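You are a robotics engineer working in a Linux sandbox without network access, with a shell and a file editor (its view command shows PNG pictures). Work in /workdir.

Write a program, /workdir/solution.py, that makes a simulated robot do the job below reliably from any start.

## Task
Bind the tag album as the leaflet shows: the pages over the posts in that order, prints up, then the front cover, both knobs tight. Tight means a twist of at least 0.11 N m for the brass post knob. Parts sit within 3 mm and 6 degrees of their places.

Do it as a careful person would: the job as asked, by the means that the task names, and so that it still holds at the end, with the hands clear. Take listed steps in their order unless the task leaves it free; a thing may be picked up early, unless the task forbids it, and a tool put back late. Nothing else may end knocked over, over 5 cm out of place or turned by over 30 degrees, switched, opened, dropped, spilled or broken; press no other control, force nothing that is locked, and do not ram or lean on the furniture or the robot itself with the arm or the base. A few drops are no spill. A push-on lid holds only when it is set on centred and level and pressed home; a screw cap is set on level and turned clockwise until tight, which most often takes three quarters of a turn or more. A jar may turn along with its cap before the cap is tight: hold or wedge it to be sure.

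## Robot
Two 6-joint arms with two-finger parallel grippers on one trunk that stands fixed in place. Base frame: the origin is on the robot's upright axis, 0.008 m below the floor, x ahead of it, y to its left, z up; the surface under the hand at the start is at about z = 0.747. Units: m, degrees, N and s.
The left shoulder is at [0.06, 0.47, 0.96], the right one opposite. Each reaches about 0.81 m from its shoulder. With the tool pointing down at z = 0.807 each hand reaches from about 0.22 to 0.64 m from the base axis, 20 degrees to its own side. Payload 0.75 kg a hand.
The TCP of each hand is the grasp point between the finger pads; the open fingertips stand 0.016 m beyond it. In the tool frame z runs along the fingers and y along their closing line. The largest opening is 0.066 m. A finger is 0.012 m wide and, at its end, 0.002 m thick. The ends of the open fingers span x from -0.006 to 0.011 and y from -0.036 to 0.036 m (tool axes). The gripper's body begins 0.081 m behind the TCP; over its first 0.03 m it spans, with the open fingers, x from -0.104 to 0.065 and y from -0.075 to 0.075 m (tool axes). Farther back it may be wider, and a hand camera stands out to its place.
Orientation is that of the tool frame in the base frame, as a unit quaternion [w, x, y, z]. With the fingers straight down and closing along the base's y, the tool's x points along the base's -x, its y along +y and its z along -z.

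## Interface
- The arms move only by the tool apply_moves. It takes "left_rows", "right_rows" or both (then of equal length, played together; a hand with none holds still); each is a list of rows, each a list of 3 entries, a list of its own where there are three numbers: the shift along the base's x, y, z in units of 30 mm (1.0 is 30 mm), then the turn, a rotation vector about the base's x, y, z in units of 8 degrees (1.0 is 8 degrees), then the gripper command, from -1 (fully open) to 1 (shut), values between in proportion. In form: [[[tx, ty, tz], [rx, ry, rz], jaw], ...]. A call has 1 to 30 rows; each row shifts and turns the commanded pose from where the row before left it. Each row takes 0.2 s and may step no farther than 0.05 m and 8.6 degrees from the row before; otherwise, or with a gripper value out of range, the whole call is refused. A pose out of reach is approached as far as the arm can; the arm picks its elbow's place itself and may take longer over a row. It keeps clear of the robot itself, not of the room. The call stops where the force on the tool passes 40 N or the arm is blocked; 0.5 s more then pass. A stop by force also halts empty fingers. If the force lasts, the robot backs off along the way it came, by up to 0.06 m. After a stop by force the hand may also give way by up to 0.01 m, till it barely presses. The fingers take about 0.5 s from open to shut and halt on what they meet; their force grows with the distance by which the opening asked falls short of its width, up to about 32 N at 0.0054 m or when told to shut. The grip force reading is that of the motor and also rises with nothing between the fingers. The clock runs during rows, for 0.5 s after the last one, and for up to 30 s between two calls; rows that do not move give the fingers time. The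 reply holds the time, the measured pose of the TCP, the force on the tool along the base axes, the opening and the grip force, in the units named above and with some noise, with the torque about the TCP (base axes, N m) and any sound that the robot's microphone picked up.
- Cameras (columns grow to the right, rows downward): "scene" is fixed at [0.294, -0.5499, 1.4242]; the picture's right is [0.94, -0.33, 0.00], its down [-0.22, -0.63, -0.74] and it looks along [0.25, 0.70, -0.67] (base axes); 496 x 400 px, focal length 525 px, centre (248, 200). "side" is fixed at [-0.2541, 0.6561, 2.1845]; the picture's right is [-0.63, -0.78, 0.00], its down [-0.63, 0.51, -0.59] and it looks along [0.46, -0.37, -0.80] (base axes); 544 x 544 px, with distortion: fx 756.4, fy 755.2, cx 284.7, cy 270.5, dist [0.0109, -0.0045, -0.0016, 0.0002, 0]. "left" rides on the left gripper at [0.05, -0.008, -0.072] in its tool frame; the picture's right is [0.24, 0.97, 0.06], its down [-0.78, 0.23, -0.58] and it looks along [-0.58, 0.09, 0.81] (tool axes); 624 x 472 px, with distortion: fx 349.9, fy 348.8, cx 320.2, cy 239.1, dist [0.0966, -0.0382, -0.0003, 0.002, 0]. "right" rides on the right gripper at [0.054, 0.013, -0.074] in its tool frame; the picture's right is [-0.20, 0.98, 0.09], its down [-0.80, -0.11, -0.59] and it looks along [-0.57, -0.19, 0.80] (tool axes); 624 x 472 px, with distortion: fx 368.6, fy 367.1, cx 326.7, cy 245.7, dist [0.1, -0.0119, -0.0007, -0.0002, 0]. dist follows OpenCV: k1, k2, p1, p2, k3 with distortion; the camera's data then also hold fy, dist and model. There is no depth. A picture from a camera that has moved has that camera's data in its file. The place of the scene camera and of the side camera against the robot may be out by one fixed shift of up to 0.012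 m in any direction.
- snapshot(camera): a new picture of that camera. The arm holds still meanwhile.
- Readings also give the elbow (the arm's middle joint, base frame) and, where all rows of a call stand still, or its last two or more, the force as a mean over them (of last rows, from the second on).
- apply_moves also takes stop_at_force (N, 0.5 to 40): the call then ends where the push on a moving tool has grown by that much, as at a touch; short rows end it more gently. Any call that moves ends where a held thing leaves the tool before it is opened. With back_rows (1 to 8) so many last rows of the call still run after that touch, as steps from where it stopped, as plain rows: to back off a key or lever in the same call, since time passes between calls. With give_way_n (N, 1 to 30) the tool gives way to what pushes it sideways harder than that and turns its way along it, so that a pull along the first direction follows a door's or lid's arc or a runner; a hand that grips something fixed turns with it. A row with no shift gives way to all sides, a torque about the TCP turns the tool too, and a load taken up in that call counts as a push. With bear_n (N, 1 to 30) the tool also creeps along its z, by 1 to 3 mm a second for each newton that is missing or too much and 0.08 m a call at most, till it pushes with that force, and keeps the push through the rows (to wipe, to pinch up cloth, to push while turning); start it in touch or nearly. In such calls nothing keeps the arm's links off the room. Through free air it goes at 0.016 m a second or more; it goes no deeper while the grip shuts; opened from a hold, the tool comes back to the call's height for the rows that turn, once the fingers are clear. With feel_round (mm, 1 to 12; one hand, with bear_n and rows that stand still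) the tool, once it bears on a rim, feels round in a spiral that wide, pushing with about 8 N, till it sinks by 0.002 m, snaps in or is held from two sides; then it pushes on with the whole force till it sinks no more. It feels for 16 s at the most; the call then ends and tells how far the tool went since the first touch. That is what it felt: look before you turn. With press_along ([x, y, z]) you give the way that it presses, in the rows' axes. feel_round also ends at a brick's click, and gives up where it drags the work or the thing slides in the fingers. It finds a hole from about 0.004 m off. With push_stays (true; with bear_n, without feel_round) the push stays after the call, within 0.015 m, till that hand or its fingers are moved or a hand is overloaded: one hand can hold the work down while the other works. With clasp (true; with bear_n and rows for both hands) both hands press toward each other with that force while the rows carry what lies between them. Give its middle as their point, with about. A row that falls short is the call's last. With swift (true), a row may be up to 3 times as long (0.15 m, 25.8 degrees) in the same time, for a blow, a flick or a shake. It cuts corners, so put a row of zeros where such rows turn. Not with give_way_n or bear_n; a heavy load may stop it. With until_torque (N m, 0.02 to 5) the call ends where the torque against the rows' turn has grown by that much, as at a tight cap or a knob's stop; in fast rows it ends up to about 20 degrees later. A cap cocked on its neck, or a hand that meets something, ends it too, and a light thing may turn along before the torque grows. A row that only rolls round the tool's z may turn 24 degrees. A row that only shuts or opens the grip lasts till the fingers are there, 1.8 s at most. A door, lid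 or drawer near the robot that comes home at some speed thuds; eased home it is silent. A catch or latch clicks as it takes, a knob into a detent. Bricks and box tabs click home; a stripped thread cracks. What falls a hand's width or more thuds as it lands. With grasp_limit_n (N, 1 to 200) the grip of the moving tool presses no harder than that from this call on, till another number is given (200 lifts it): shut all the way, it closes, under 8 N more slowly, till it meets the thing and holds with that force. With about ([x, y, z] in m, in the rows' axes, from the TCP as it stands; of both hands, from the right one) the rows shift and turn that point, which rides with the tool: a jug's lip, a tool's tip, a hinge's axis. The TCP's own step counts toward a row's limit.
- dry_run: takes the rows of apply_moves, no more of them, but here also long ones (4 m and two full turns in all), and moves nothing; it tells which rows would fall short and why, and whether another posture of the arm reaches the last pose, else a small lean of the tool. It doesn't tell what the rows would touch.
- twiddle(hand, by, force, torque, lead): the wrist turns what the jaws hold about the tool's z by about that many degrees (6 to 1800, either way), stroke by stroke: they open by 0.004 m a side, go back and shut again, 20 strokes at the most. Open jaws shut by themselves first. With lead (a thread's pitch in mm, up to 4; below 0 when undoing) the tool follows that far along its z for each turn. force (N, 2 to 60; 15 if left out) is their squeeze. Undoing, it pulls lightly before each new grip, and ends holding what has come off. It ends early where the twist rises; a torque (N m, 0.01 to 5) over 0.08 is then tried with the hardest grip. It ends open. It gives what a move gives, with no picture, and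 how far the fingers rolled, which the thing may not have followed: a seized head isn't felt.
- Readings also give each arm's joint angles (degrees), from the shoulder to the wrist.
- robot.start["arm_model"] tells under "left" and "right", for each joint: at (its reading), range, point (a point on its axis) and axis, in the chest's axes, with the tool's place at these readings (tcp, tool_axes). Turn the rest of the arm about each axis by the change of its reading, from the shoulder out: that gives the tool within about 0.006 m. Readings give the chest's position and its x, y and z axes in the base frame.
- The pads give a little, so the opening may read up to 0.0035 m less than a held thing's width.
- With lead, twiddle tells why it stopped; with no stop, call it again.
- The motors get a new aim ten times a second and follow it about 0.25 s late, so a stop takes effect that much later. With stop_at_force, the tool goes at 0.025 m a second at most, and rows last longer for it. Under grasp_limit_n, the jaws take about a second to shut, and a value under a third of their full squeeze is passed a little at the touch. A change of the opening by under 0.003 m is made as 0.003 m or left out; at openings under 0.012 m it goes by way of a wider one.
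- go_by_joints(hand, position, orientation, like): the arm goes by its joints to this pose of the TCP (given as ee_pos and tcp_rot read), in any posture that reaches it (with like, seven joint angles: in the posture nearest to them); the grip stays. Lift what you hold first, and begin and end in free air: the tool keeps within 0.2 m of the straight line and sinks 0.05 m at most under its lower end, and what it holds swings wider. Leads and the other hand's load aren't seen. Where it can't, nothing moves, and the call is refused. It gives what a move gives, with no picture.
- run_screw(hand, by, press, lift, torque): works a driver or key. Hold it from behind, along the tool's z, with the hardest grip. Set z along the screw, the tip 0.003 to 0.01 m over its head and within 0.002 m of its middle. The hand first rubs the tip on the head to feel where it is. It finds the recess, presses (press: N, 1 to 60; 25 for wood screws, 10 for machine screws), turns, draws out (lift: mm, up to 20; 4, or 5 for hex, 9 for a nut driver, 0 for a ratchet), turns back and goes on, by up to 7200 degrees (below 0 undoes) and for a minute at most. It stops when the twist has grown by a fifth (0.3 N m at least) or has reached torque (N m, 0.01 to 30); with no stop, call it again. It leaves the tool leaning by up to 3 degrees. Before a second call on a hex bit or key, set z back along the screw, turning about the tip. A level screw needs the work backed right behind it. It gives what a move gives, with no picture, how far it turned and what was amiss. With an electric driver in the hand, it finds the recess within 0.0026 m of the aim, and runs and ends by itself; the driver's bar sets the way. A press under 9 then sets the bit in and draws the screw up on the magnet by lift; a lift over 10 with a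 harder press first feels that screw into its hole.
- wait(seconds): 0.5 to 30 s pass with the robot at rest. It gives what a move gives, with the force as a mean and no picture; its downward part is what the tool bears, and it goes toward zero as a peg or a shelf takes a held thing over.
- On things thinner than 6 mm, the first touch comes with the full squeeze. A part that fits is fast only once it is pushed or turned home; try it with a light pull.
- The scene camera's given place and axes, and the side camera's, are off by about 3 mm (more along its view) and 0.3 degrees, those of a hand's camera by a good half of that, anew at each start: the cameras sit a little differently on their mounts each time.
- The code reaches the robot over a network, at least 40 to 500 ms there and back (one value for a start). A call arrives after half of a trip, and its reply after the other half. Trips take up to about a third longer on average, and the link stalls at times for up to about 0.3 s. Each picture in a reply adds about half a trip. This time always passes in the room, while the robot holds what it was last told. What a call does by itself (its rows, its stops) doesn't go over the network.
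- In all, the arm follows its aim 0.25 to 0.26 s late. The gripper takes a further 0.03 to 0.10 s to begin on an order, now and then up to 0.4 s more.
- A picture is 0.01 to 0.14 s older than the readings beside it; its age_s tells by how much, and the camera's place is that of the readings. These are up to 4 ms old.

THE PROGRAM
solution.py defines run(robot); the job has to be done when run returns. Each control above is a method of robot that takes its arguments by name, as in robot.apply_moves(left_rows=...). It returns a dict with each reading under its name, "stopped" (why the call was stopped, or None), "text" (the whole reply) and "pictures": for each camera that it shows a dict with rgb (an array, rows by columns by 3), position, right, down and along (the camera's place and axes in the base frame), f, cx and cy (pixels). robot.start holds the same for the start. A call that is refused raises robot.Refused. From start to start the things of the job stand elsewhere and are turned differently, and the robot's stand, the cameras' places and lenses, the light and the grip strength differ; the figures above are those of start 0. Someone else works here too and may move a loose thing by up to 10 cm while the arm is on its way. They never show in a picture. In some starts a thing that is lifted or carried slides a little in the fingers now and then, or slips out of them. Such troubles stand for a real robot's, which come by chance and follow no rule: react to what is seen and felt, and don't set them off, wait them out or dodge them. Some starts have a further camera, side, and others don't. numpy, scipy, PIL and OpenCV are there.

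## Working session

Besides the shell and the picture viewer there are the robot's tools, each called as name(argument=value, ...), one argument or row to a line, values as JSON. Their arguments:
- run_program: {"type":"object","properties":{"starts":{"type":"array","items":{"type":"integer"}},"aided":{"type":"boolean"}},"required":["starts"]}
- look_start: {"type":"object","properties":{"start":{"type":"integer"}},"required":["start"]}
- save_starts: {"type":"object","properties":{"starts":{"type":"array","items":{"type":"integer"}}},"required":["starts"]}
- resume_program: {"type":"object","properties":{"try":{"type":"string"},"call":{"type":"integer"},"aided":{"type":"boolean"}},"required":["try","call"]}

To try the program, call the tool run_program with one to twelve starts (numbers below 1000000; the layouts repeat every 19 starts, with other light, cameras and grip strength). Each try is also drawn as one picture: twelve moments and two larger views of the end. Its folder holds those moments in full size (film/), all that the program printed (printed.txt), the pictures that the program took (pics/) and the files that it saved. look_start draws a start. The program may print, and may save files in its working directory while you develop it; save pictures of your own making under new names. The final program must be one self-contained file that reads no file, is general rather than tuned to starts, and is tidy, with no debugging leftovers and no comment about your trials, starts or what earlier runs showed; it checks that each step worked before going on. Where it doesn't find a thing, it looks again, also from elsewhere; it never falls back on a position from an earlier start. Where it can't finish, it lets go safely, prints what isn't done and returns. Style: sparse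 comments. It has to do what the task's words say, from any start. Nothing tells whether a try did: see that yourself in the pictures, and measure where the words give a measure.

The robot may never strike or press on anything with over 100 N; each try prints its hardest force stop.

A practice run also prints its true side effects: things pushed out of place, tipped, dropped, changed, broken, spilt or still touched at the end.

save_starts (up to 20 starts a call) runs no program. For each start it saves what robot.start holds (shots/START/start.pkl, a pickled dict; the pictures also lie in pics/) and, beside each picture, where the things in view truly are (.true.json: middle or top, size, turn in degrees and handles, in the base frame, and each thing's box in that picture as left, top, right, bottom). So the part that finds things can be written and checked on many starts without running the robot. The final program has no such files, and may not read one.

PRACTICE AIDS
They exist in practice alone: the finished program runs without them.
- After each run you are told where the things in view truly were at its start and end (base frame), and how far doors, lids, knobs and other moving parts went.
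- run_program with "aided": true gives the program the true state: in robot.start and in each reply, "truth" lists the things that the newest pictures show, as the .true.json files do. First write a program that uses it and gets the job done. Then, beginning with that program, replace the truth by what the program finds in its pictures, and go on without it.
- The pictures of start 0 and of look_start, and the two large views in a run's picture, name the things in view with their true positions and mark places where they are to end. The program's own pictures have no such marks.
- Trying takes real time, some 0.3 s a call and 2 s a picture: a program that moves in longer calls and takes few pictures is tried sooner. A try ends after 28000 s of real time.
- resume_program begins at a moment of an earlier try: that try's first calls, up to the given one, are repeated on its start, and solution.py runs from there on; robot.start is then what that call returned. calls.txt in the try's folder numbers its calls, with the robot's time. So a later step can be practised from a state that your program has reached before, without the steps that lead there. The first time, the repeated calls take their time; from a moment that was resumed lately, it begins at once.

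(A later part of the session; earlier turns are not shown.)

```bash
cd /workdir && ls && wc -l src/*.py && cat dev/build.sh dev/full.py dev/hooks.py
```

```text
__pycache__
dev
old
pics
runs
shots
solution.py
src
src_ctx2
src_ctx5
src_ctx6
src_ctx7
start0
v
   93 src/a_base.py
  430 src/b_vision.py
  304 src/c_arm.py
  107 src/d_scene.py
  308 src/e_bench.py
  230 src/f_hands.py
  363 src/g_job.py
 1835 total
#!/bin/bash
cd /workdir
if [ -z "$1" ]; then cat src/[a-z]_*.py > solution.py; else cat src/[a-z]_*.py dev/hooks.py "$@" > solution.py; fi
python3 -m py_compile solution.py && wc -l solution.py
TRIES = 6
def run(robot):
    drive(Job(Spy(robot)))


# ================================================================ development hooks
import pickle, time, traceback
np.set_printoptions(precision=2, suppress=True, linewidth=200)
LOG = []; NOTES = []; TRACE = open('trace.txt', 'w')
U = slack(1, 1, 1, 1)
class Spy:
    def __init__(s, robot):
        s.robot, s.start, s.Refused, s.n, s.last, s.truth = robot, robot.start, robot.Refused, 0, robot.start, []
        globals()['SPY'] = s
    def __getattr__(s, name):
        def call(**kw):
            r = getattr(s.robot, name)(**kw); s.n += 1
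            if 'clock' in r and 'left_ee_pos' in r: s.last = r
            s.reply = r
            if name == 'snapshot': s.truth = r.get('truth') or []
            if name != 'snapshot': LOG.append(dict(kind=name, n=s.n, r={a: b for a, b in r.items() if a != 'pictures'}))
            if r.get('stopped') or 'sound' in r.get('text', ''): note('!!', str(r.get('stopped'))[:90], [l[:60] for l in r['text'].split('\n') if 'sound' in l])
            return r
        return call
def note(*a):
    t = f'{SPY.n} ' + ' '.join(map(str, a)); NOTES.append(t); print(t, file=TRACE, flush=True)
def say(*a): print('  ', SPY.n, *a, file=TRACE, flush=True)
_look = Arm.look
def look(self, tag=None):
    v = _look(self)
    tag = tag or '/'.join([f.name for f in traceback.extract_stack() if f.name != 'wrapped'][-3:-1])
    pic = dict(self.robot.reply['pictures'][self.side]); pic['rgb'] = cv2.imencode('.png', pic['rgb'])[1]
    LOG.append(dict(kind='pic', n=self.robot.n, side=self.side, cam=self.side, tag=f'{self.robot.n} {tag}', q=self.q.copy(), T=v.T.copy(), hand=self.at(), eye=self.eye(), hidden=np.packbits(v.hidden), pic=pic, truth=self.robot.reply.get('truth'), width=self.width, held=self.held if self.load else None, album=None if JOB is None or JOB.album.T is None else JOB.album.T.copy()))
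    return v
Arm.look = look; JOB = None
Arm.__getstate__ = lambda s: {k: v for k, v in s.__dict__.items() if k != 'robot'}
View.__getstate__ = lambda s: {k: v for k, v in s.__dict__.items() if k not in ('img', 'brass', 'rgb')}
def save(): pickle.dump(LOG, open('log.pkl', 'wb'))
def true(name): return [t for t in SPY.truth if name in t['name']]
def tr(name): return [(t['centre'], t.get('yaw'), t.get('tilt')) for t in true(name)]
def key(part): return part.name.split()[1]
def after(cls, name, f):
    g = getattr(cls, name)
    def wrapped(self, *a, **k):
        n = SPY.n; r = g(self, *a, **k); f(self, r, SPY.n - n, *a, **k); return r
    setattr(cls, name, wrapped)
def P6(T): return f'{T[:3, 3] / MM} yaw {yaw_of(T) / DEG:.1f} tilt {tilt_of(T) / DEG:.1f}'
after(Arm, 'aim', lambda s, r, n, *a, **k: say('aim calls', n, r / [MM, MM, DEG]))
after(Arm, 'swing', lambda s, r, n, point, z, *a, **k: say('swing miss %.1f' % ((r - z) / MM), 'z %.1f' % (r / MM), *a))
after(Arm, 'roll', lambda s, r, n, *a, **k: say('roll q6 %.0f lag %.2f T %.2f' % (s.winding() / DEG, (s.command - s.q)[5] * s.spin / DEG, s.torque), s.tips() / MM, SPY.last[s.side + '_wrist_force'][2], s.width))
after(Bench, 'spot', lambda s, r, n, part, view: say('spot', view.arm.side, part.name, r and P6(part.T), tr(key(part))))
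after(Hands, 'in_hand', lambda s, r, n, arm, view: say('in_hand', r, arm.width, arm.held[:3, 3] / MM, 'up', arm.held[:2, 2] / DEG, P6(arm.load.T), tr(key(arm.load))))
after(Job, 'see_posts', lambda s, r, n, *a: say('posts calls', n, P6(s.album.T), BrassFit.last, tr('back')))
after(Job, 'run_down', lambda s, r, n, arm, *a: say('twist %.3f idle %.3f' % (r[0], np.median(arm.idle_torques)), arm.side[0], 'cover %.1f' % ((s.album.T[2, 3] + s.height()) / MM)))
after(Job, 'tighten', lambda s, r, n, arm, *a: note('twist %.3f' % r, arm.side[0], n, 'steps', SPY.last[arm.side + '_gripper_force']))
after(Job, 'set_on', lambda s, r, n, *a: note('depth %.1f' % (r / MM)))
after(BrassFit, '__init__', lambda s, *a, **k: setattr(BrassFit, 'last', (s.hits, round(float(s.share), 2), round(float(s.swell), 1))))
_learn = Arm.learn
def learn(s, before, way):
    LOG.append(dict(kind='learn', n=SPY.n, side=s.side, q=s.q.copy(), before=before.copy(), way=way.copy(), command=s.command.copy(), lag=s.lag.copy())); _learn(s, before, way); LOG[-1]['after'] = s.command.copy()
Arm.learn = learn
def peek(s, r, n, arm, *a):
    if SPY.start.get('truth'):
        arm.look('peek'); say('peek', tr('knob'), tr('back'), tr('front'))
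after(Job, 'tighten', peek)
_init = Trouble.__init__
def init(s, *a):
    _init(s, *a)
    if 'a pose is out' not in a[0] or not any(f.name == 'can' for f in traceback.extract_stack()): note('TROUBLE', a[0][:70], [f.name for f in traceback.extract_stack() if f.name != 'wrapped'][-4:-1])
Trouble.__init__ = init
class _P(pickle.Pickler):
    def persistent_id(s, o):
        for k in ('PAGE', 'FRONT', 'BACK', 'KNOB', 'Arm', 'Scene', 'Part', 'Job', 'Shape', 'Fit', 'View'):
            if o is globals().get(k, _P): return k
        if isinstance(o, Spy): return 'robot'
def keep(job, k):
    _P(open(f'state_{SPY.n}.pkl', 'wb')).dump((k, job))
def restore(path, robot):
    u = pickle.Unpickler(open(path, 'rb')); u.persistent_load = lambda k: robot if k == 'robot' else globals()[k]
    got = u.load(); k, job = got if isinstance(got, tuple) else (None, got)
    for arm in job.arms:
        arm.robot = robot
        if len(arm.lag) == 15:
            arm.lag = np.r_[arm.lag, FRICTION]; P = np.diag(np.r_[np.zeros(15), 0.2 * FRICTION] ** 2); P[:15, :15] = arm.lag_cov; arm.lag_cov = P; arm.bracing = False
        arm.spin = -arm.sign; arm.__dict__.setdefault('idle_torques', [0.03])
    return k, job
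def drive(job, first=0, last=99):
    globals()['JOB'] = job; marks = []
    try:
        for k, (name, *step) in enumerate(job.steps()):
            if first <= k <= last:
                keep(job, k); print(f'== {k} {name} call {SPY.n} clock {SPY.last["clock"]}', file=TRACE); marks.append(SPY.n)
                job.attempt(*step)
                if k == 0: note('cal', [np.round(a.offset / DEG, 1).tolist() for a in job.arms], 'misfit', np.percentile(job.scene.misfits, [50, 100]), len(job.scene.misfits), 's %.3f' % job.scale)
                if k == 1: note(''.join(key(p)[:2] for p in job.pages))
        note('DONE')
    except Trouble as e:
        note('GAVE UP', e)
    finally:
        save(); TRACE.flush(); print('marks', marks, 'clock', SPY.last['clock']); print('\n'.join(NOTES[:2] + NOTES[2:][-12:]))
```

```bash
cd /workdir && cat src/g_job.py
```

```text
# ---------------------------------------------------------------- the job

FOR_PAGES, FOR_KNOBS = (0.31, 0.0), (0.29, 0.0)
WIND, ENTERED = 150 * DEG, 1.8 * MM
SEATED, TIGHT, AMPLY_TIGHT = 0.06, 0.12, 0.17
TRIES = 12


class Job(Hands):
    def __init__(self, robot):
        super().__init__(robot)
        self.binder = None

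    def attempt(self, step, *args):
        """Does a step, and after any trouble frees the hands and begins it anew."""
        trouble = None
        for _ in range(TRIES):
            try:
                if trouble:
                    self.free_hands()
                return step(*args)
            except Trouble as error:
                trouble = error
        raise trouble

    def free_hands(self):
        self.binder = None
        for arm in sorted(self.arms, key=lambda arm: arm.bracing):
            part = arm.load
            if part and arm.width > 8 * MM:
                for T in self.free_places(arm, part):
                    if arm.load and arm.can(T @ inv(arm.held)):
                        self.put(arm, T)
                if arm.load:
                    self.touch_down(arm, self.table)
            if arm.load:
                self.let_go(arm)
                part.T, part.lost = flat(np.r_[part.T[:2, 3], self.table + 10 * MM], yaw_of(part.T)), True
            elif arm.bracing:
                self.unbrace(arm)
            elif arm.opening < NARROW:
                arm.grip(NARROW)
            self.rise(arm)

    def over_album(self, arm):
        hands = [tips_at(self.album.T[:3, 3], yaw_of(self.album.T) + side * 90 * DEG) for side in (-1, 1)]
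        return arm.within_reach(min(hands, key=lambda T: abs(heading(T))))

    def see_album(self, arm):
        arm.opening = OPEN
        view = self.inspect(arm, self.album, self.over_album(arm))
        self.level_album(arm)
        return view

    def level_album(self, arm):
        """Takes the album's height as the median of what this arm has seen."""
        arm.levels.append(self.album.T[2, 3])
        self.album.T[2, 3], self.binder = np.median(arm.levels), arm
        if self.better_places():
            raise Trouble('the album has moved')

    def better_places(self):
        """Where the album should go, if it isn't there: lengthwise for the pages, crosswise for the knobs."""
        if self.front in self.stack:
            T = flat((*FOR_KNOBS, self.table + BACK.thick * self.scale), 0)
            return [T] if strays(T, self.album.T, slack(25, 25, 20, 20)) else []
        return self.lying(self.album, [FOR_PAGES]) if norm(self.album.T[:2, 3] - FOR_PAGES) > 0.03 else []

    def bring_album(self):
        self.find(self.album)
        places = self.better_places()
        if places:
            other = self.in_the_way(self.album, places[0])
            if other:
                self.carry(other, self.free_places)
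            self.arms[0].levels, self.arms[1].levels = [], []
            self.carry(self.album, lambda arm, part: places)

    def fetch(self, part, seats):
        """Takes a part so that it can be set down in one of these poses on the album."""
        def goals(arm):
            return [[raised(self.album.T @ seat, dz) for dz in (self.height() - 0.04, 0.015)] for seat in seats]

        self.find(part)
        if not self.choose(part, goals):
            self.carry(part, self.free_places)
        plan = self.choose(part, goals)
        if plan is None:
            raise Trouble(f'{part.name} cannot be brought to the album')
        arm, grasp, _ = plan
        if arm is not self.binder:
            self.see_album(arm)
        self.take(arm, part, grasp)
        return arm

    def fit_posts(self, views, which):
        """The posts' fit where they are expected, unless one that sets out from nearby is clearly better."""
        above = self.height() + 0.5 * MM if self.front in self.stack else -np.inf
        fits = [BrassFit(views, self.posts(which), shift(*d) @ self.album.T, slack(3, 0.4, 0.1, 1.5), (14, 8, 5, 3, 3), above)
                for d in (np.zeros(3), *ring(6) * 4 * MM)]
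        return max(fits, key=lambda fit: fit.hits.sum() + 8 * (fit is fits[0]))

    def see_posts(self, arm, seat, which):
        """Measures the posts from close by, past the part in the hand."""
        tips = (HOLES + Z * POST_H) * self.scale
        rims = apply(self.album.T, tips)[:, None] + ring(8) * 4 * MM
        views, unseen = [], which
        for span, k in itertools.product((0.05, 0.09), which):
            if k not in unseen:
                continue
            over = raised(self.album.T @ seat, 13 * MM) @ inv(arm.held)
            T = next(self.vantages(arm, over, rims[k], span, 250 * span), None)
            if T is None:
                raise Trouble(f'{arm.load.name} has turned in the hand')
            if norm(arm.at()[:2, 3] - over[:2, 3]) > 0.1:
                self.travel(arm, self.aloft(arm, T))
            arm.go(T, speed=0.5)
            view = arm.look()
            if self.in_hand(arm, view):
                self.blot_load(arm, view)
                views.append(view)
                posts = self.fit_posts(views, which)
                unseen = [k for k, hits in zip(which, posts.hits) if hits < 10 or not any(
                    v.shows(v.pix(apply(inv(v.T), rims[k]))).all()
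                    and brass_share(v, apply(posts.T, tips[k]) + ring(8) * POST_R) > 0.15 for v in views)]
        if unseen == which:
            raise Trouble('the posts are not where they were')
        self.album.T = levelled(posts.T)

    def offer(self, arm, seat, which):
        """Brings the held part's holes over the tips of these posts; gives the holes' middle and the tips' height."""
        self.see_posts(arm, seat, which)
        tip = (HOLES[which].mean(0) + Z * POST_H) * self.scale
        entry, point = self.album.T @ seat @ inv(arm.held), apply(arm.held @ inv(seat), tip)
        z = apply(self.album.T, tip)[2]
        self.lower(arm, entry, point, 1.2 * MM, 10 * MM)
        arm.swing(point, z + 4 * MM)
        arm.aim(entry, point, 0.6 * MM)
        return point, z

    def thread(self, arm, part, seat):
        """Slides a held part over the posts and down to the stack."""
        for _ in range(3):
            point, z = self.offer(arm, seat, BOTH)
            if arm.swing(point, z - 6.5 * MM, True) > z - 4.5 * MM:
                arm.swing(point, z - 7.5 * MM, True, 1.5 * MM)
            seen = self.in_hand(arm, arm.look())
            if seen and apply(part.T, (HOLES - Z * part.shape.thick) * self.scale)[:, 2].max() < z - 3 * MM:
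                break
            arm.swing(point, z + 13 * MM)
        else:
            raise Trouble(f'{part.name} does not go over the posts')
        goal = raised(self.album.T, self.height() + part.shape.thick * self.scale) @ inv(arm.held)
        floor = self.album.T[2, 3] + self.height() + 6 * MM * abs(goal[2, 0])
        arm.go(raised(goal, max(floor - apply(goal, TIPS)[2], 0) + 3 * MM), speed=0.15, touching=True)
        self.let_go(arm)

    def bind(self, part):
        """Lays a page or the front cover on the stack."""
        self.find(part)
        if not self.on_posts(part):
            self.bring_album()
            seat = shift(z=(POST_H + part.shape.thick) * self.scale)
            self.thread(self.fetch(part, [seat]), part, seat)
        arm = min(self.arms, key=lambda arm: norm(arm.tips() - part.T[:3, 3]))
        self.stack.append(part)
        try:
            part.T = raised(self.album.T, self.height())
            self.inspect(arm, part, self.over_album(arm))
            if not self.on_posts(part):
                raise Trouble(f'{part.name} is not on the posts')
            if part.T[2, 3] > self.album.T[2, 3] + self.height() + 2.5 * MM or tilt_of(part.T) > 4 * DEG:
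                spine = apply(part.T, HOLES.mean(0) * 0.6)
                self.stroke(spine, np.r_[spine[:2], self.album.T[2, 3] + self.height()], heading(self.over_album(arm)))
                raise Trouble(f'{part.name} sticks on the posts')
        except Trouble:
            self.stack.pop()
            raise
        arm.levels.append(part.T[2, 3] - self.height())
        self.album.T = flat(np.r_[part.T[:2, 3], np.median(arm.levels)], yaw_of(part.T))

    def wound_back(self, arm, T):
        """This hand pose, rolled back as far as the wrist allows."""
        return arm.at(np.r_[arm.solve(T)[:5], -WIND * arm.spin])

    def set_on(self, arm, seat, k, stir=0.0):
        """Lowers the knob on a post and leans on it; tells how far below the post's tip its foot has got."""
        held = arm.held
        point, z = self.offer(arm, seat, [k])
        if arm.swing(point, z - 6 * MM, True) > z - ENTERED and stir:
            arm.swing(point, z - 5 * MM, True, stir)
        arm.press(3)
        self.in_hand(arm, arm.look())
        if strays(held, arm.held, slack(1.2, 1, 5, 5)):
            raise Trouble('the knob has slid in the hand')
        return z - apply(arm.at(), point)[2]

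    def cap(self, k):
        """Starts a knob on a post. A touch with the knob's rim first tells how deep it sits in the fingers."""
        top = (HOLES[k] + Z * (POST_H + KNOB.thick)) * self.scale
        self.find(self.knob)
        for _ in range(4):
            if tilt_of(self.knob.T) > 45 * DEG:
                self.stand_up(self.knob)
        arm = self.fetch(self.knob, [flat(top, yaw * DEG) for yaw in (0, 90, -90)])
        arm.held, hand = squared(arm.held, 1), self.wound_back(arm, tips_at(apply(self.album.T, top)))
        seat = flat(top, yaw_of(inv(self.album.T) @ hand @ arm.held))
        depth = self.set_on(arm, seat @ shift(y=4.5 * MM), k)
        if abs(depth) > 3.5 * MM:
            raise Trouble('the knob does not meet its post')
        sight = apply(arm.held, -Z * KNOB.thick / 2) - arm.eye()[:3, 3]
        arm.held = shift(*-sight * depth / sight[2]) @ arm.held
        for aside in (0, 0), (0, 0), (1, 0), (-1, 0), (0, 1), (0, -1):
            arm.swing(TIPS, arm.tips()[2] + 12 * MM)
            if ENTERED < self.set_on(arm, seat @ shift(*np.array(aside) * MM), k, 1.2 * MM) < 6 * MM:
                break
        else:
            raise Trouble('the knob does not go on its post')
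        arm.roll(WIND - arm.winding())
        arm.press(0)
        self.let_go(arm)
        self.knob = Part(KNOB, None, self.knob.name)

    def capped(self, arm, k):
        """Whether a knob shows on post k."""
        for _ in range(3):
            view = self.see_album(arm)
            T, body = shift(*self.post_points([k], self.height() + 16 * MM)[0]), KNOB.body * self.scale
            if view.shows(view.pix(apply(inv(view.T) @ T, body))).mean() > 0.85:
                break
        return BrassFit([view], [body], T, slack(2, 2, 0.1, 0.1)).hits[0] >= 19

    def brace(self, arm, k):
        """Holds the album on the table by the end far from post k, leaning out of the other hand's way."""
        end = -np.sign(HOLES[k, 1])
        grasp = tips_at([0, end * 37 * MM * self.scale, 0], end * 90 * DEG, -43 * DEG)
        self.seize(arm, self.album, grasp)
        arm.bracing = True
        if abs(arm.width - 2 * BACK.half[0] * self.scale) > 5 * MM:
            raise Trouble('the album is not in the hand')

    def unbrace(self, arm):
        self.withdraw(arm.other)
        arm.grip(OPEN)
        arm.bracing = False
        arm.go(arm.at() @ shift(z=-0.05), speed=0.3)

    def reach_knob(self, arm, k):
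        """Brings the open fingers over a knob on its post; gives their tips' place in the bracing hand's frame."""
        def hand():
            return tips_at(self.post_points([k], self.height() + 6 * MM)[0], -arm.sign * 90 * DEG)

        arm.opening = OPEN
        self.travel(arm, self.aloft(arm, hand()))
        if not self.spot(self.album, arm.look()):
            raise Trouble('the album is not where it was')
        self.level_album(arm)
        arm.opening = NARROW
        self.lower(arm, hand(), TIPS, 1.5 * MM, 16 * MM)
        return apply(inv(arm.other.at()) @ hand(), TIPS)

    def grip_knob(self, arm, centre):
        """Winds the wrist back and takes a new grip, centred and clear of the cover."""
        arm.roll(-WIND - arm.winding())
            goal = apply(arm.other.at(), centre)
            if norm((goal - arm.tips()) @ arm.at()[:3, :3] / [1, 1.3, 1.6]) < (1.1 + 0.2 * n) * MM:
                break
            if n == 6:
                raise Trouble('the fingers do not get round a knob')
            self.lower(arm, self.wound_back(arm, tips_at(goal)), TIPS, 0.6 * MM, 15 * MM)
            arm.swing(TIPS, goal[2] + 5 * MM)
            arm.swing(TIPS, goal[2], True)
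        arm.grip(0, HARDEST)
        if abs(arm.width - 2 * KNOB.half[0] * self.scale) > 3 * MM:
            raise Trouble('the knob is not on its post')

    def run_down(self, arm, centre):
        """Turns the knob while it runs freely; gives the twist at the end and the centre that the hand circled."""
        poses, twist = [], 0
        while arm.winding() < WIND - 8 * DEG and twist < SEATED:
            poses.append(inv(arm.other.at()) @ arm.at())
            twist = arm.roll(min(22 * DEG, WIND - arm.winding()))
            if twist > SEATED:
                twist = min(twist, arm.roll(4 * DEG) * 1.3)
            else:
                arm.idle_torques.append(arm.torque)
        if len(poses) > 7:
            poses = arm.other.at() @ poses
            rows = np.vstack([np.c_[np.eye(2), T[:2, :2]] for T in poses])
            circle = np.linalg.lstsq(rows, np.ravel([apply(T, TIPS)[:2] for T in poses]), rcond=None)[0]
            centre = apply(inv(arm.other.at()), np.r_[circle[:2], apply(arm.other.at(), centre)[2]])
        return twist, centre

    def tighten(self, arm, centre):
        """Turns a seated knob in small steps till it is amply tight or the fingers slip; gives the highest twist."""
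        def offset():
            return apply(inv(arm.at()) @ arm.other.at(), centre)[0]

        start, twists, best = offset(), [arm.roll(4 * DEG)], 0
        while best < AMPLY_TIGHT and len(twists) < 12 and abs(offset() - start) < 1.8 * MM and arm.winding() < WIND + 8 * DEG:
            twists.append(arm.roll(4 * DEG))
            best = max(best, np.mean(twists[-2:]))
        return best

    def fasten(self, k):
        """Runs a knob down its post and tightens it, while the other hand keeps the album from turning along."""
        self.bring_album()
        arm = self.nearest_arms(shift(*self.post_points([k], 0)[0]))[0]
        if not self.capped(arm.other, k):
            self.cap(k)
            if not self.capped(arm.other, k):
                raise Trouble('the knob has not stayed on its post')
        self.brace(arm.other, k)
        centre = self.reach_knob(arm, k)
        twists = [0]
        for _ in range(16):
            self.grip_knob(arm, centre)
            twist, centre = self.run_down(arm, centre) if twists[-1] < SEATED else (SEATED, centre)
            if twist >= SEATED:
                twist = self.tighten(arm, centre) if arm.winding() < WIND - 20 * DEG else SEATED
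            arm.roll(-1 * DEG)
            arm.grip(NARROW)
            if twist >= AMPLY_TIGHT or min(twist, max(twists[-3:])) >= TIGHT:
                return self.unbrace(arm.other)
            twists.append(twist)
        raise Trouble('a knob does not get tight')

    def withdraw(self, arm):
        self.rise(arm)
        self.dismiss(arm)
        arm.play()

    def park(self):
        for arm in self.arms:
            self.withdraw(arm)

    def steps(self):
        yield 'finding the parts', self.survey
        yield 'reading the leaflet', self.read_leaflet
        for part in [*self.pages, self.front]:
            yield f'laying {part.name}', self.bind, part
        for k, name in enumerate(('first', 'second')):
            yield f'screwing the {name} knob on', self.fasten, k
        yield 'clearing the hands', self.park


def run(robot):
    job = Job(robot)
    for name, *step in job.steps():
        try:
            job.attempt(*step)
        except (Trouble, robot.Refused) as trouble:
            print(f'Not done: {name} and all that follows it, since {trouble}.')
            try:
                job.attempt(job.free_hands)
                job.attempt(job.park)
            except (Trouble, robot.Refused):
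                print('Not done: clearing the hands.')
            return
    print('The album is bound.')
```

```bash
cd /workdir && cat src/c_arm.py
```

```text
# ---------------------------------------------------------------- the arms

JOINTS = [0, 1, 3, 4, 5, 6]
SHOULDER, WRIST = 1, [3, 4, 5]
FRICTION = np.array([0.18, 1.27, 0.4, 0.15, 0.22, 0.16]) * DEG
SCATTER = np.array([0.1, 0.2, 0.2, 0.1, 0.15, 0.1]) * DEG
REACH, OPEN, TIP = 0.583, 66 * MM, 16 * MM
TIPS = Z * TIP
STIFFNESS = 150
STILL = [[0, 0, 0], [0, 0, 0]]
# Sections through a finger: z, half width, inner face and outer face.
FINGER = np.array([(16.3, 4.8, 0, 2), (-29, 17.5, 3, 17), (-36, 23, 4, 22), (-50, 28, 5, 32)]) * MM
# Outer corners of the hand, and the front and top of the robot's own base plate with a margin.
HAND = np.array([(x, side * y, z) for side in (-1, 1) for x, y, z in (
    (0, 36, 16), (-30, 75, -50), (30, 75, -50), (-30, 75, -105), (30, 75, -105),
    (66, 24, -61), (66, 24, -86), (-105, 22, -95), (-115, 22, -117))]) * MM
PLATE_X, PLATE_Z = 0.178, 0.865


class Halted(Trouble):
    """A move was cut short."""


def hand_pose(p, yaw=0.0, lean=0.0):
    """Fingers down, turned by yaw and leaning so that they point away from the camera."""
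    return pose(rot(Z * yaw) @ rot(-Y * lean) @ DOWN, p)


def heading(T):
    return np.arctan2(-T[0, 1], T[1, 1])


class Arm:
    """One arm. Joint values are readings; poses are true ones, after the calibration."""

    def __init__(self, robot, side):
        start, model = robot.start, robot.start['arm_model'][side]
        self.robot, self.side, self.other = robot, side, None
        chest = np.round(start['chest position'], 3)
        self.q0 = np.array(model['at'])[JOINTS] * DEG
        self.range = np.array(model['range'])[JOINTS] * DEG
        self.points = np.array(model['point'])[JOINTS] + chest
        self.axes = unit(np.array(model['axis'])[JOINTS])
        self.T0 = pose(Rotation.from_matrix(np.transpose(model['tool_axes'])).as_matrix(), model['tcp'] + chest)
        self.shoulder, self.wrist = self.points[1], apply(inv(self.T0), self.points[4])
        self.sign, self.spin = np.sign([self.shoulder[1], self.axes[5] @ self.T0[:3, 2]])
        self.offset, self.mount_error = np.zeros(6), np.zeros(6)
        self.read(start)
        self.lens = View(robot.snapshot(camera=side)['pictures'][side])
        self.mount = inv(self.at()) @ self.lens.T
        self.mask_margin = 14
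        self.command, self.opening, self.queue = self.q.copy(), OPEN, []
        self.load, self.held, self.bracing = None, None, False
        self.levels, self.idle_torques = [], [0.03]
        # Lag filter: errors of the commanded pose (6), sag gains (3), a local joint bias (6) and friction (6).
        self.lag = np.r_[np.zeros(6), np.array([-3.2, -1.0, 0.5]) * DEG, np.zeros(6), FRICTION]
        self.lag_cov = np.diag(np.r_[np.zeros(6), np.array([0.7, 1.2, 1.0]) * DEG, SCATTER, 0.2 * FRICTION] ** 2)
        self.lose_command()

    def chain(self, q):
        """The model's tool pose, Jacobian and joint points at these angles."""
        T, A, P = np.eye(4), np.zeros((6, 3)), np.zeros((6, 3))
        for j, (axis, point) in enumerate(zip(self.axes, self.points)):
            A[j], P[j] = T[:3, :3] @ axis, apply(T, point)
            R = rot(axis * (q[j] - self.q0[j]))
            T = T @ pose(R, point - R @ point)
        T = T @ self.T0
        return T, np.vstack([np.cross(A, T[:3, 3] - P).T, A.T]), P

    def at(self, q=None):
        return self.chain((self.q if q is None else q) + self.offset)[0]

    def tips(self):
        return apply(self.at(), TIPS)

    def eye(self):
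        return self.mount @ twist(self.mount_error)

    def stretch(self, T):
        return norm(apply(T, self.wrist) - self.shoulder)

    def within_reach(self, T):
        out = apply(T, self.wrist) - self.shoulder
        beyond = norm(out[:2]) - np.sqrt(max(REACH ** 2 - out[2] ** 2, 0))
        return shift(*(-unit(out[:2]) * max(beyond, 0))) @ T

    def solve(self, T, q=None):
        """Joint readings for a true pose."""
        fresh = q is None
        if fresh:
            out, out0 = apply(T, self.wrist) - self.shoulder, self.points[4] - self.shoulder
            swing = wrap(np.arctan2(out[1], out[0]) - np.arctan2(out0[1], out0[0]))
            q = np.r_[self.q0[0] + swing * self.axes[0, 2], np.array([35, 70, 0, 75, 0]) * DEG]
            F, J, _ = self.chain(q)
            q[5] = wrap(heading(T) - heading(F)) * np.sign(J[5, 5])
        for _ in range(40):
            F, J, _ = self.chain(q + self.offset)
            miss = step_to(F, T)
            if np.abs(miss).max() < 1e-5:
                return np.r_[q[:5], wrap(q[5])] if fresh else q
            step = np.linalg.solve(J.T @ J + 1e-7 * np.eye(6), J.T @ miss)
            q = q + step * min(1, 0.3 / np.abs(step).max())
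            q[2] = max(q[2], 15 * DEG)
        raise Trouble(f'a pose is out of the {self.side} arm\'s reach')

    def can(self, T):
        x, _, z = apply(T, np.vstack([HAND, apply(self.held, self.load.shape.body * 1.08)]) if self.load else HAND).T
        if self.stretch(T) > REACH + 1e-4 or np.any((x < PLATE_X) & (z < PLATE_Z)):
            return False
        try:
            q = self.solve(T)
        except Trouble:
            return False
        spare = np.array([5, 1, 5, 10, 6, 18]) * DEG
        return bool(np.all((q > self.range[:, 0] + spare) & (q < self.range[:, 1] - spare)) and q[4] > 15 * DEG)

    def read(self, reply):
        """Takes the joints from all the rounded readings together."""
        q = np.array(reply[f'{self.side}_joint angles'])[JOINTS] * DEG
        F, J, P = self.chain(q)
        R = Rotation.from_quat(np.roll(reply[f'{self.side}_tcp_rot'], -1)).as_matrix()
        elbow = np.zeros((3, 6))
        elbow[:, :2] = np.cross(J[3:, :2].T, P[2] - P[:2]).T
        rounding = np.repeat([1.5e-4, 8e-4, 3e-4, 7e-4, 7e-4], 3)
        miss = np.r_[reply[f'{self.side}_ee_pos'] - F[:3, 3], rotvec(R @ F[:3, :3].T),
                     reply[f'{self.side}_elbow'] - P[2], np.zeros(6)]
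        rows = np.vstack([J, elbow, np.eye(6)]) / rounding[:, None]
        self.q = q + np.linalg.lstsq(rows, miss / rounding, rcond=None)[0]
        self.width = reply[f'{self.side}_grip_width']
        self.torque = -R[:, 2] @ reply[f'{self.side}_ft_torque']

    def lag_rows(self, q, way):
        """How the filter's states add to command minus reading."""
        F, J, P = self.chain(q)
        A = J[3:].T
        arm, tool = np.sum(np.cross(P[4] - P, Z) * A, 1), A @ np.cross(F[:3, 2], Z) * 0.1
        sag = np.zeros((6, 3))
        sag[[1, 2, 4], [0, 1, 2]] = -arm[1], -arm[2] - 0.6 * tool[2], -tool[4]
        axes = np.eye(6)
        axes[3:, 3:] = F[:3, :3]
        return np.hstack([-np.linalg.solve(J, axes), sag, np.eye(6), np.diag(way)])

    def lose_command(self):
        self.command = self.q + self.lag_rows(self.q, np.zeros(6)) @ self.lag
        self.lag_cov[:6] = self.lag_cov[:, :6] = 0
        self.lag_cov[:6, :6] = np.diag(np.r_[np.array([4, 4, 10]) * MM, np.full(3, DEG)] ** 2)
        self.queue = []

    def learn(self, before, way):
        """Updates the lag filter after a move through free air."""
        kept = np.exp(-norm(self.q - before) / (25 * DEG) - 0.03)
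        fade = np.r_[np.ones(9), np.full(6, kept), np.ones(6)]
        self.lag *= fade
        P = self.lag_cov * np.outer(fade, fade) + (1 - kept ** 2) * np.diag(np.r_[np.zeros(9), 1.3 * SCATTER, 0.05 * FRICTION] ** 2)
        H = self.lag_rows(self.q, way)
        miss = self.command - self.q - H @ self.lag
        noise = np.where(way == 0, 3 * FRICTION + 0.5 * DEG, SCATTER) ** 2
        gain = P @ H.T @ np.linalg.inv(H @ P @ H.T + np.diag(noise))
        self.lag += gain @ miss
        self.lag_cov = P - gain @ H @ P
        self.command = self.command - H[:, :6] @ self.lag[:6]
        self.lag[:6] = 0

    def plan(self, path, speed=1.0, rest=1):
        """Queues rows along these joint values, each joint led by its friction."""
        last = self.q
        self.before, self.way = self.q, np.zeros(6)
        for q in path:
            self.way = np.where(np.abs(q - last) > 0.02 * DEG, np.sign(q - last), self.way)
            goal, last = q + self.lag_rows(q, self.way) @ self.lag, q
            for n in itertools.count(1):
                poses = [self.chain(c)[0] for c in np.linspace(self.command, goal, n + 1)]
                steps = np.array([step_to(a, b).reshape(2, 3) for a, b in zip(poses, poses[1:])])
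                if np.all(norm(steps) < [0.045 * speed, 8.4 * DEG]):
                    break
            self.queue += [[(p / 0.03).tolist(), (r / (8 * DEG)).tolist()] for p, r in steps]
            self.command = goal
        self.queue += [STILL] * rest

    def play(self, touching=False, **options):
        """Plays the queued rows, together with any that the other arm has waiting."""
        arms = [arm for arm in (self, self.other) if arm.queue]
        while any(arm.queue for arm in arms):
            n = min(30, max(len(arm.queue) for arm in arms))
            rows = {}
            for arm in arms:
                jaw = float(np.clip(1 - 2 * arm.opening / OPEN, -1, 1))
                rows[f'{arm.side}_rows'] = [row + [jaw] for row in (arm.queue + [STILL] * n)[:n]]
                arm.queue = arm.queue[n:]
            reply = self.robot.apply_moves(**rows, **options)
            self.read(reply)
            self.other.read(reply)
            if reply['stopped']:
                for arm in arms:
                    arm.lose_command()
                raise Halted(f'the {self.side} arm was stopped: {reply["stopped"]}')
        for arm in arms:
            if arm is not self or not touching:
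                arm.learn(arm.before, arm.way)

    def follow(self, path, speed=1.0, touching=False, rest=2, **options):
        self.plan(path, speed, rest)
        self.play(touching, **options)

    def route(self, *goals):
        """Joint values along straight lines through these poses, turning the way the wrist allows."""
        path = [self.q]
        for goal in goals:
            here, J, _ = self.chain(path[-1] + self.offset)
            rough = (self.solve(goal) - path[-1])[[0, 5]] @ np.sign(J[5, [0, 5]])
            turn = rough + wrap(heading(goal) - heading(here) - rough)
            tip = rotvec(rot(-Z * turn) @ goal[:3, :3] @ here[:3, :3].T)
            line = goal[:3, 3] - here[:3, 3]
            n = int(max(norm(line) / 0.038, np.hypot(turn, norm(tip)) / (8 * DEG))) + 1
            for a in np.arange(1, n) / n:
                T = pose(rot(Z * turn * a) @ rot(tip * a) @ here[:3, :3], here[:3, 3] + line * a)
                path.append(self.solve(self.within_reach(T), path[-1]))
            path.append(self.solve(goal, path[-1]))
        return path[1:]

    def go(self, *goals, speed=1.0, touching=False):
        if self.queue:
            self.play()
        self.follow(self.route(*goals), speed, touching)

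    def grip(self, opening, force=None):
        self.opening = opening
        self.queue.append(STILL)
        self.play(True, **({} if force is None else {'grasp_limit_n': force}))

    def swung(self, q, point, z):
        """These joints, with the shoulder alone turned till a point of the tool is at height z."""
        q = q.copy()
        for _ in range(3):
            F, J, P = self.chain(q + self.offset)
            p = apply(F, point)
            q[SHOULDER] += (z - p[2]) / np.cross(J[3:, SHOULDER], p - P[SHOULDER])[2]
        return q

    def above(self, T, point, height):
        return self.at(self.swung(self.solve(T), point, apply(T, point)[2] + height))

    def aim(self, T, point, within, turn=1 * DEG, tries=7):
        """Trims the wrist, so that a swing of the shoulder brings the point to where T has it."""
        goal = apply(T, point)
        for n in range(tries + 1):
            F, J, P = self.chain(self.swung(self.q, point, goal[2]) + self.offset)
            p = apply(F, point)
            miss = np.r_[(goal - p)[:2], wrap(heading(T) - heading(F))]
            if n == tries or norm(miss / [within, within, turn]) < 1 + 0.1 * n:
                return miss
            A = J[3:, WRIST].T
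            trim = np.zeros(6)
            trim[WRIST] = np.linalg.solve(np.vstack([np.cross(A, p - P[WRIST]).T[:2], A[:, 2]]), miss)
            share = np.abs(trim[WRIST]) / [within / 0.2, within / 0.2, turn]
            trim[WRIST] *= (share > 0.5) | (share == share.max())
            # Small steps stick, so each joint takes a run-up.
            run_up = self.q + trim - np.sign(trim) * np.maximum(np.abs(trim), 1.3 * DEG)
            self.follow([run_up, run_up, self.q + trim])

    def swing(self, point, z, touching=False, stir=0.0):
        """Swings the shoulder till the point is at height z, stirs it round there and tells how far it got."""
        goal = self.swung(self.q, point, z)
        path = list(np.linspace(self.q, goal, int(abs(goal - self.q)[SHOULDER] / (0.6 * DEG)) + 2)[1:])
        if stir:
            path += [goal + np.r_[0, 0, 0, d] * stir / 0.2 for d in ring(8)] + [goal]
        self.follow(path, touching=touching)
        return apply(self.at(), point)[2]

    def press(self, force, q=None):
        """Leans on what the hand rests on with about this force, from these joints if they are given."""
        q = self.q if q is None else np.r_[q[:5], self.q[5]]
        depth = force * norm((self.tips() - self.shoulder)[:2]) ** 2 / STIFFNESS
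        self.follow([self.swung(q, TIPS, self.tips()[2] - depth)], touching=True, rest=0)

    def winding(self):
        """How far the wrist is rolled clockwise from its middle."""
        return self.q[5] * self.spin

    def roll(self, angle):
        """Rolls the wrist clockwise; gives the twist that it then meets beyond its own friction."""
        n = int(abs(angle) / (23 * DEG)) + 1
        turn = self.chain(self.command)[1][3:, 5] * self.spin * angle / n
        self.command = self.command + np.r_[np.zeros(5), angle * self.spin]
        self.queue += [[[0, 0, 0], (turn / (8 * DEG)).tolist()]] * n
        self.play(True)
        return self.torque - np.median(self.idle_torques)

    def blot_fingers(self, view, width):
        back = inv(self.eye())
        for side in (-1, 1):
            cuts = [[(x, side * (width / 2 + y), z) for x in (-half, half) for y in faces] for z, half, *faces in FINGER]
            for a, b in zip(cuts, cuts[1:]):
                view.blot(view.hidden, apply(back, a + b), self.mask_margin)

    def look(self):
        view = View(self.robot.snapshot(camera=self.side)['pictures'][self.side])
        F, J, _ = self.chain(self.q)
        self.q = self.q + np.linalg.solve(J, step_to(F, view.T @ inv(self.mount)))
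        view.T, view.arm = self.at() @ self.eye(), self
        self.blot_fingers(view, self.width)
        return view
```

```bash
cd /workdir && cat src/f_hands.py
```

```text
# ---------------------------------------------------------------- taking and putting down

FIRM, HARDEST = 16, 200
NARROW = 36 * MM


def squared(held, axis):
    """A part's pose in the tool's frame once the jaws have centred it and closed along this axis of it."""
    R = np.zeros((3, 3))
    R[:, axis], R[:, 2] = np.copysign(Y, held[1, axis]), unit(held[:3, 2] * [1, 0, 1])
    R[:, 1 - axis] = np.cross(R[:, 2], R[:, axis]) * (-1) ** axis
    return pose(R, held[:3, 3] * [1, 0, 1])


def tips_at(p, yaw=0.0, lean=0.0):
    return hand_pose(p, yaw, lean) @ shift(z=-TIP)


class Hands(Bench):
    def grasps(self, part, any_way=False):
        """Hand poses in a part's frame, the easiest first. Flat parts are taken by their long edges."""
        depth = part.shape.thick * self.scale
        if part is self.knob:
            yaws = (0, 180) if abs(part.T[2, 2]) < 0.5 else sorted(range(-165, 181, 15), key=abs)
            for lean, yaw in itertools.product(range(0, 47 if any_way else 1, 3), yaws):
                point = apply(part.T, -Z * depth / 2) - Z * (3.5 - 0.05 * lean) * MM
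                yield inv(part.T) @ tips_at(point, heading(part.T) + yaw * DEG, lean * DEG)
            return
        offsets, skews = ((0, 18, -18, 33), (0, -7, 7, -13, 13)) if any_way else ((0,), (0,))
        options = itertools.product([*range(0, 47, 2), -10, -20, -30] if any_way else range(0, 13, 2), offsets, skews, (-1, 1))
        for lean, offset, skew, side in sorted(options, key=lambda option: np.abs(option) @ [1, 0.2, 0.3, 0]):
            yield tips_at([0, -side * offset * MM, -depth], (90 * side + skew) * DEG, lean * DEG)

    def opening(self, part):
        return NARROW if part is self.knob else OPEN

    def has_room(self, part, hand):
        """Whether the open fingers keep clear of the other things."""
        half = self.opening(part) / 2
        fingers = TIPS + np.outer((-half, half), Y)
        if any(norm(apply(hand, fingers) - apply(snag, fingers[0])).min() < 9 * MM for snag in part.snags):
            return False
        ends = [(x, side * (half + y), TIP) for x in (-5 * MM, 5 * MM) for y in (-4 * MM, 2 * MM) for side in (-1, 1)]
        for other in self.others(part):
            P = apply(inv(other.T) @ hand, ends) / self.scale
            top = self.height() / self.scale * (other is self.album) - 1.5 * MM
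            if np.any(np.all(np.abs(P[:, :2]) < other.shape.half, 1) & (P[:, 2] < top)):
                return False
            if other is self.album and norm(P[:, None, :2] - HOLES[:, :2]).min() < 12 * MM + (POST_H - top) / 4:
                return False
        return True

    def choose(self, part, goals, any_way=False):
        """The first grasp with which an arm reaches the part and all the poses of one of its goals."""
        if part is self.knob or tilt_of(part.T) < 22 * DEG:
            for grasp, arm in itertools.product(self.grasps(part, any_way), self.nearest_arms(part.T)):
                if arm.can(part.T @ grasp) and self.has_room(part, part.T @ grasp):
                    for goal in goals(arm):
                        if all(arm.can(T @ grasp) for T in goal):
                            return arm, grasp, goal
        return None

    def lower(self, arm, T, point, within, hover):
        """Brings a point of the tool to where a swing of the shoulder leads it to pose T."""
        arm.go(arm.above(T, point, hover), speed=0.5)
        arm.aim(T, point, within)

    def sink(self, arm, z, press=2 * MM):
        """Lowers the fingertips to this height; tells whether their lowest corner gets about there."""
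        for more in (0, 2.5, 5):
            if arm.swing(TIPS, z - press - more * MM, True) < z + 1.4 * MM:
                break
        return arm.tips()[2] < z + 2.5 * MM + 5 * MM * abs(arm.at()[2, 0])

    def touch_down(self, arm, lowest):
        for z in np.linspace(arm.tips()[2], lowest, int(abs(arm.tips()[2] - lowest) / (16 * MM)) + 2)[1:]:
            if arm.swing(TIPS, z, True) > z + 8 * MM:
                break

    def in_hand(self, arm, view):
        """Measures the held part's pose in the tool's frame."""
        part, T, up = arm.load, arm.at() @ arm.held, 0
        if arm.width < 1.4 * part.shape.half[0] * self.scale:
            raise Trouble(f'{part.name} is not in the hand')
        if part is self.knob:
            part.T = BrassFit([view], [KNOB.body * self.scale], T, slack(3, 0.1, 0.1, 0.1)).T
        else:
            if part is not self.album:
                fit = self.track(view, part, T)
            elif self.stack:
                up = self.height()
                fit = self.track(view, self.stack[-1], T @ shift(z=up))
            else:
                fit = Fit(view, BACK, self.scene.seen(view, T), posts=POST_H)
            if not (fit and fit.good):
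                return False
            part.T = self.scene.placed(view, fit) @ shift(z=-up)
        arm.held = inv(arm.at()) @ part.T
        return True

    def seize(self, arm, part, grasp):
        planned, small = part.T, part is self.knob
        arm.opening = self.opening(part)
        if small:
            yaw = heading(part.T @ grasp)
            self.inspect(arm, part, tips_at(part.T[:3, 3], yaw - np.copysign(100 * DEG, yaw + arm.sign)))
            if part.T[:3, 2] @ planned[:3, 2] < 0.9:
                raise Trouble('a knob lies otherwise than it seemed to')
        self.inspect(arm, part, part.T @ grasp)
        if strays(planned, part.T, slack(10, 15, 5, 8)) or self.on_posts(part):
            raise Trouble(f'{part.name} has moved')
        arm.go(self.aloft(arm, part.T @ grasp))
        planned, pile = part.T, self.height() * (part is self.album)
        for _ in range(3):
            aimed = part.T
            self.lower(arm, raised(part.T @ grasp, pile), TIPS, *np.array((0.8, 18) if small else (1.2, 14)) * MM)
            if not self.spot(part, arm.look()) or strays(planned, part.T, slack(9, 6, 7, 8)):
                raise Trouble(f'{part.name} has moved')
            if not strays(aimed, part.T, slack(1.2 if small else 2.5, 4, 4, 4)):
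                break
        z = apply(part.T @ grasp, TIPS)[2]
        if pile and self.sink(arm, z + pile):
            arm.go(raised(part.T @ grasp, 3 * MM), speed=0.15, touching=True)
        if arm.tips()[2] > z + 25 * MM or not self.sink(arm, z, 0 if small else 2 * MM):
            part.snags.append(part.T @ grasp)
            raise Trouble(f'the fingers do not get down beside {part.name}')
        arm.grip(0, HARDEST if small else FIRM)
        part.sights, part.snags = [], []

    def take(self, arm, part, grasp):
        self.seize(arm, part, grasp)
        held = inv(arm.at()) @ part.T
        arm.load, arm.held = part, shift(y=-held[1, 3]) @ held if part is self.knob else squared(held, 0)
        if part is self.knob:
            self.in_hand(arm, arm.look())
        self.rise(arm, 0.3)

    def let_go(self, arm):
        part, arm.load = arm.load, None
        part.T = arm.at() @ arm.held
        arm.grip(self.opening(part))

    def put(self, arm, T):
        """Sets the held part down on the table."""
        part = arm.load
        self.travel(arm, self.aloft(arm, T @ inv(arm.held)))
        self.in_hand(arm, arm.look())
        goal = T @ inv(arm.held)
        touch = max(apply(goal, TIPS)[2], self.table + 6 * MM * abs(goal[2, 0]) - MM)
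        arm.go(arm.above(goal, TIPS, (self.clear(arm) - self.table) / 2), speed=0.4)
        self.touch_down(arm, touch - 6 * MM)
        z = T[2, 3] + min(arm.tips()[2] - touch, 2 * MM)
        arm.press(0)
        self.let_go(arm)
        place = np.r_[part.T[:2, 3], z]
        part.T = knob_at(place, T[:3, 2]) if part is self.knob else flat(place, yaw_of(part.T))

    def lying(self, part, places):
        """Poses of a part that lies at these places, lengthwise from the robot, the smaller turn first."""
        yaws = (0, 90, -90, 180) if part is self.knob else (90, -90)
        yaws = sorted(np.array(yaws) * DEG, key=lambda yaw: abs(wrap(yaw - yaw_of(part.T))))
        return [flat((x, y, self.table + part.shape.thick * self.scale), yaw) for x, y in places for yaw in yaws]

    def in_the_way(self, part, T):
        half = part.shape.half * self.scale + [16 * MM, 12 * MM]
        for other in self.others(part):
            rim = outline(*np.outer(other.shape.half * self.scale, [-1, 1]).ravel(), 5 * MM)[1]
            if np.any(np.all(np.abs(apply(inv(T) @ other.T, rim)[:, :2]) < half, 1)):
                return other
        return None

    def free_places(self, arm, part):
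        places = [(0.28, arm.sign * y) for y in (0.15, 0.22, 0.29, 0.36)]
        return [T for T in self.lying(part, places) if not self.in_the_way(part, T)]

    def carry(self, part, places):
        """Moves a part to one of the poses that places(arm, part) gives."""
        plan = self.choose(part, lambda arm: [[T] for T in places(arm, part)], any_way=True)
        if plan is None:
            self.drag(part)
            raise Trouble(f'{part.name} cannot be taken where it lies')
        arm, grasp, (goal,) = plan
        self.take(arm, part, grasp)
        self.put(arm, goal)

    def stand_up(self, knob):
        """Brings a toppled knob into the open, or there gives it a quarter turn by swinging the hand over it."""
        def places(arm, _):
            return [knob_at(apply(T, -top), -Z if axis[2] < -0.5 else Y * arm.sign) @ shift(*top)
                    for T in self.free_places(arm, knob) if 0.2 < abs(T[1, 3]) < 0.3]

        arm, axis, top = self.nearest_arms(knob.T)[0], knob.T[:3, 2], Z * KNOB.thick * self.scale / 2
        if all(strays(T, knob.T, slack(20, 15, 5, 15)) for T in places(arm, knob)):
            return self.carry(knob, places)
        yaw = arm.sign * 90 * DEG if axis[2] < -0.5 else heading(knob.T)
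        before, after = (tips_at(apply(knob.T, -top), yaw, lean * DEG) @ shift(z=3 * MM) for lean in (-45, 45))
        self.take(arm, knob, inv(knob.T) @ before)
        self.put(arm, after @ arm.held)

    def stroke(self, start, end, yaw):
        """Presses the fingertips on a point, and moves them from there to another."""
        for lean, arm in itertools.product((0, 10, 20, -30, 30, 40, 50), self.nearest_arms(shift(*start))):
            out = start - arm.shoulder
            way = yaw if lean == 0 else np.arctan2(out[1], out[0]) * (lean > 0)
            A, B = tips_at(start, way, lean * DEG), tips_at(end - Z * 4 * MM, way, lean * DEG)
            if arm.can(A) and arm.can(B):
                arm.opening = 14 * MM
                self.travel(arm, self.aloft(arm, A))
                self.lower(arm, A, TIPS, 2 * MM, 14 * MM)
                arm.swing(TIPS, start[2] - 4 * MM, True)
                arm.follow([arm.solve(shift(*p - end) @ B, arm.q) for p in np.linspace(start, end, 10)], touching=True)
                self.rise(arm)
                arm.opening = OPEN
                return
        raise Trouble('a part is out of reach')

    def drag(self, part):
        """Draws a leaning, far or hemmed-in part into the open."""
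        pile = Z * self.height() * (part is self.album)
        start = part.T[:3, 3]
        way = min((start - other.T[:3, 3] for other in self.others(part)), key=norm, default=X)
        if tilt_of(part.T) > 15 * DEG:
            way = part.T[:3, 2]
        elif norm(way) > 0.11 or start[0] < 0.27:
            way = [0.32, 0.8 * start[1], 0] - start
        end = np.r_[start[:2] + unit(way[:2]) * 45 * MM, self.table + part.shape.thick * self.scale]
        part.T, part.lost, part.snags = flat(end, yaw_of(part.T)), True, []
        self.stroke(start + pile, end + pile, wrap(2 * np.arctan2(way[1], way[0])) / 2)
```

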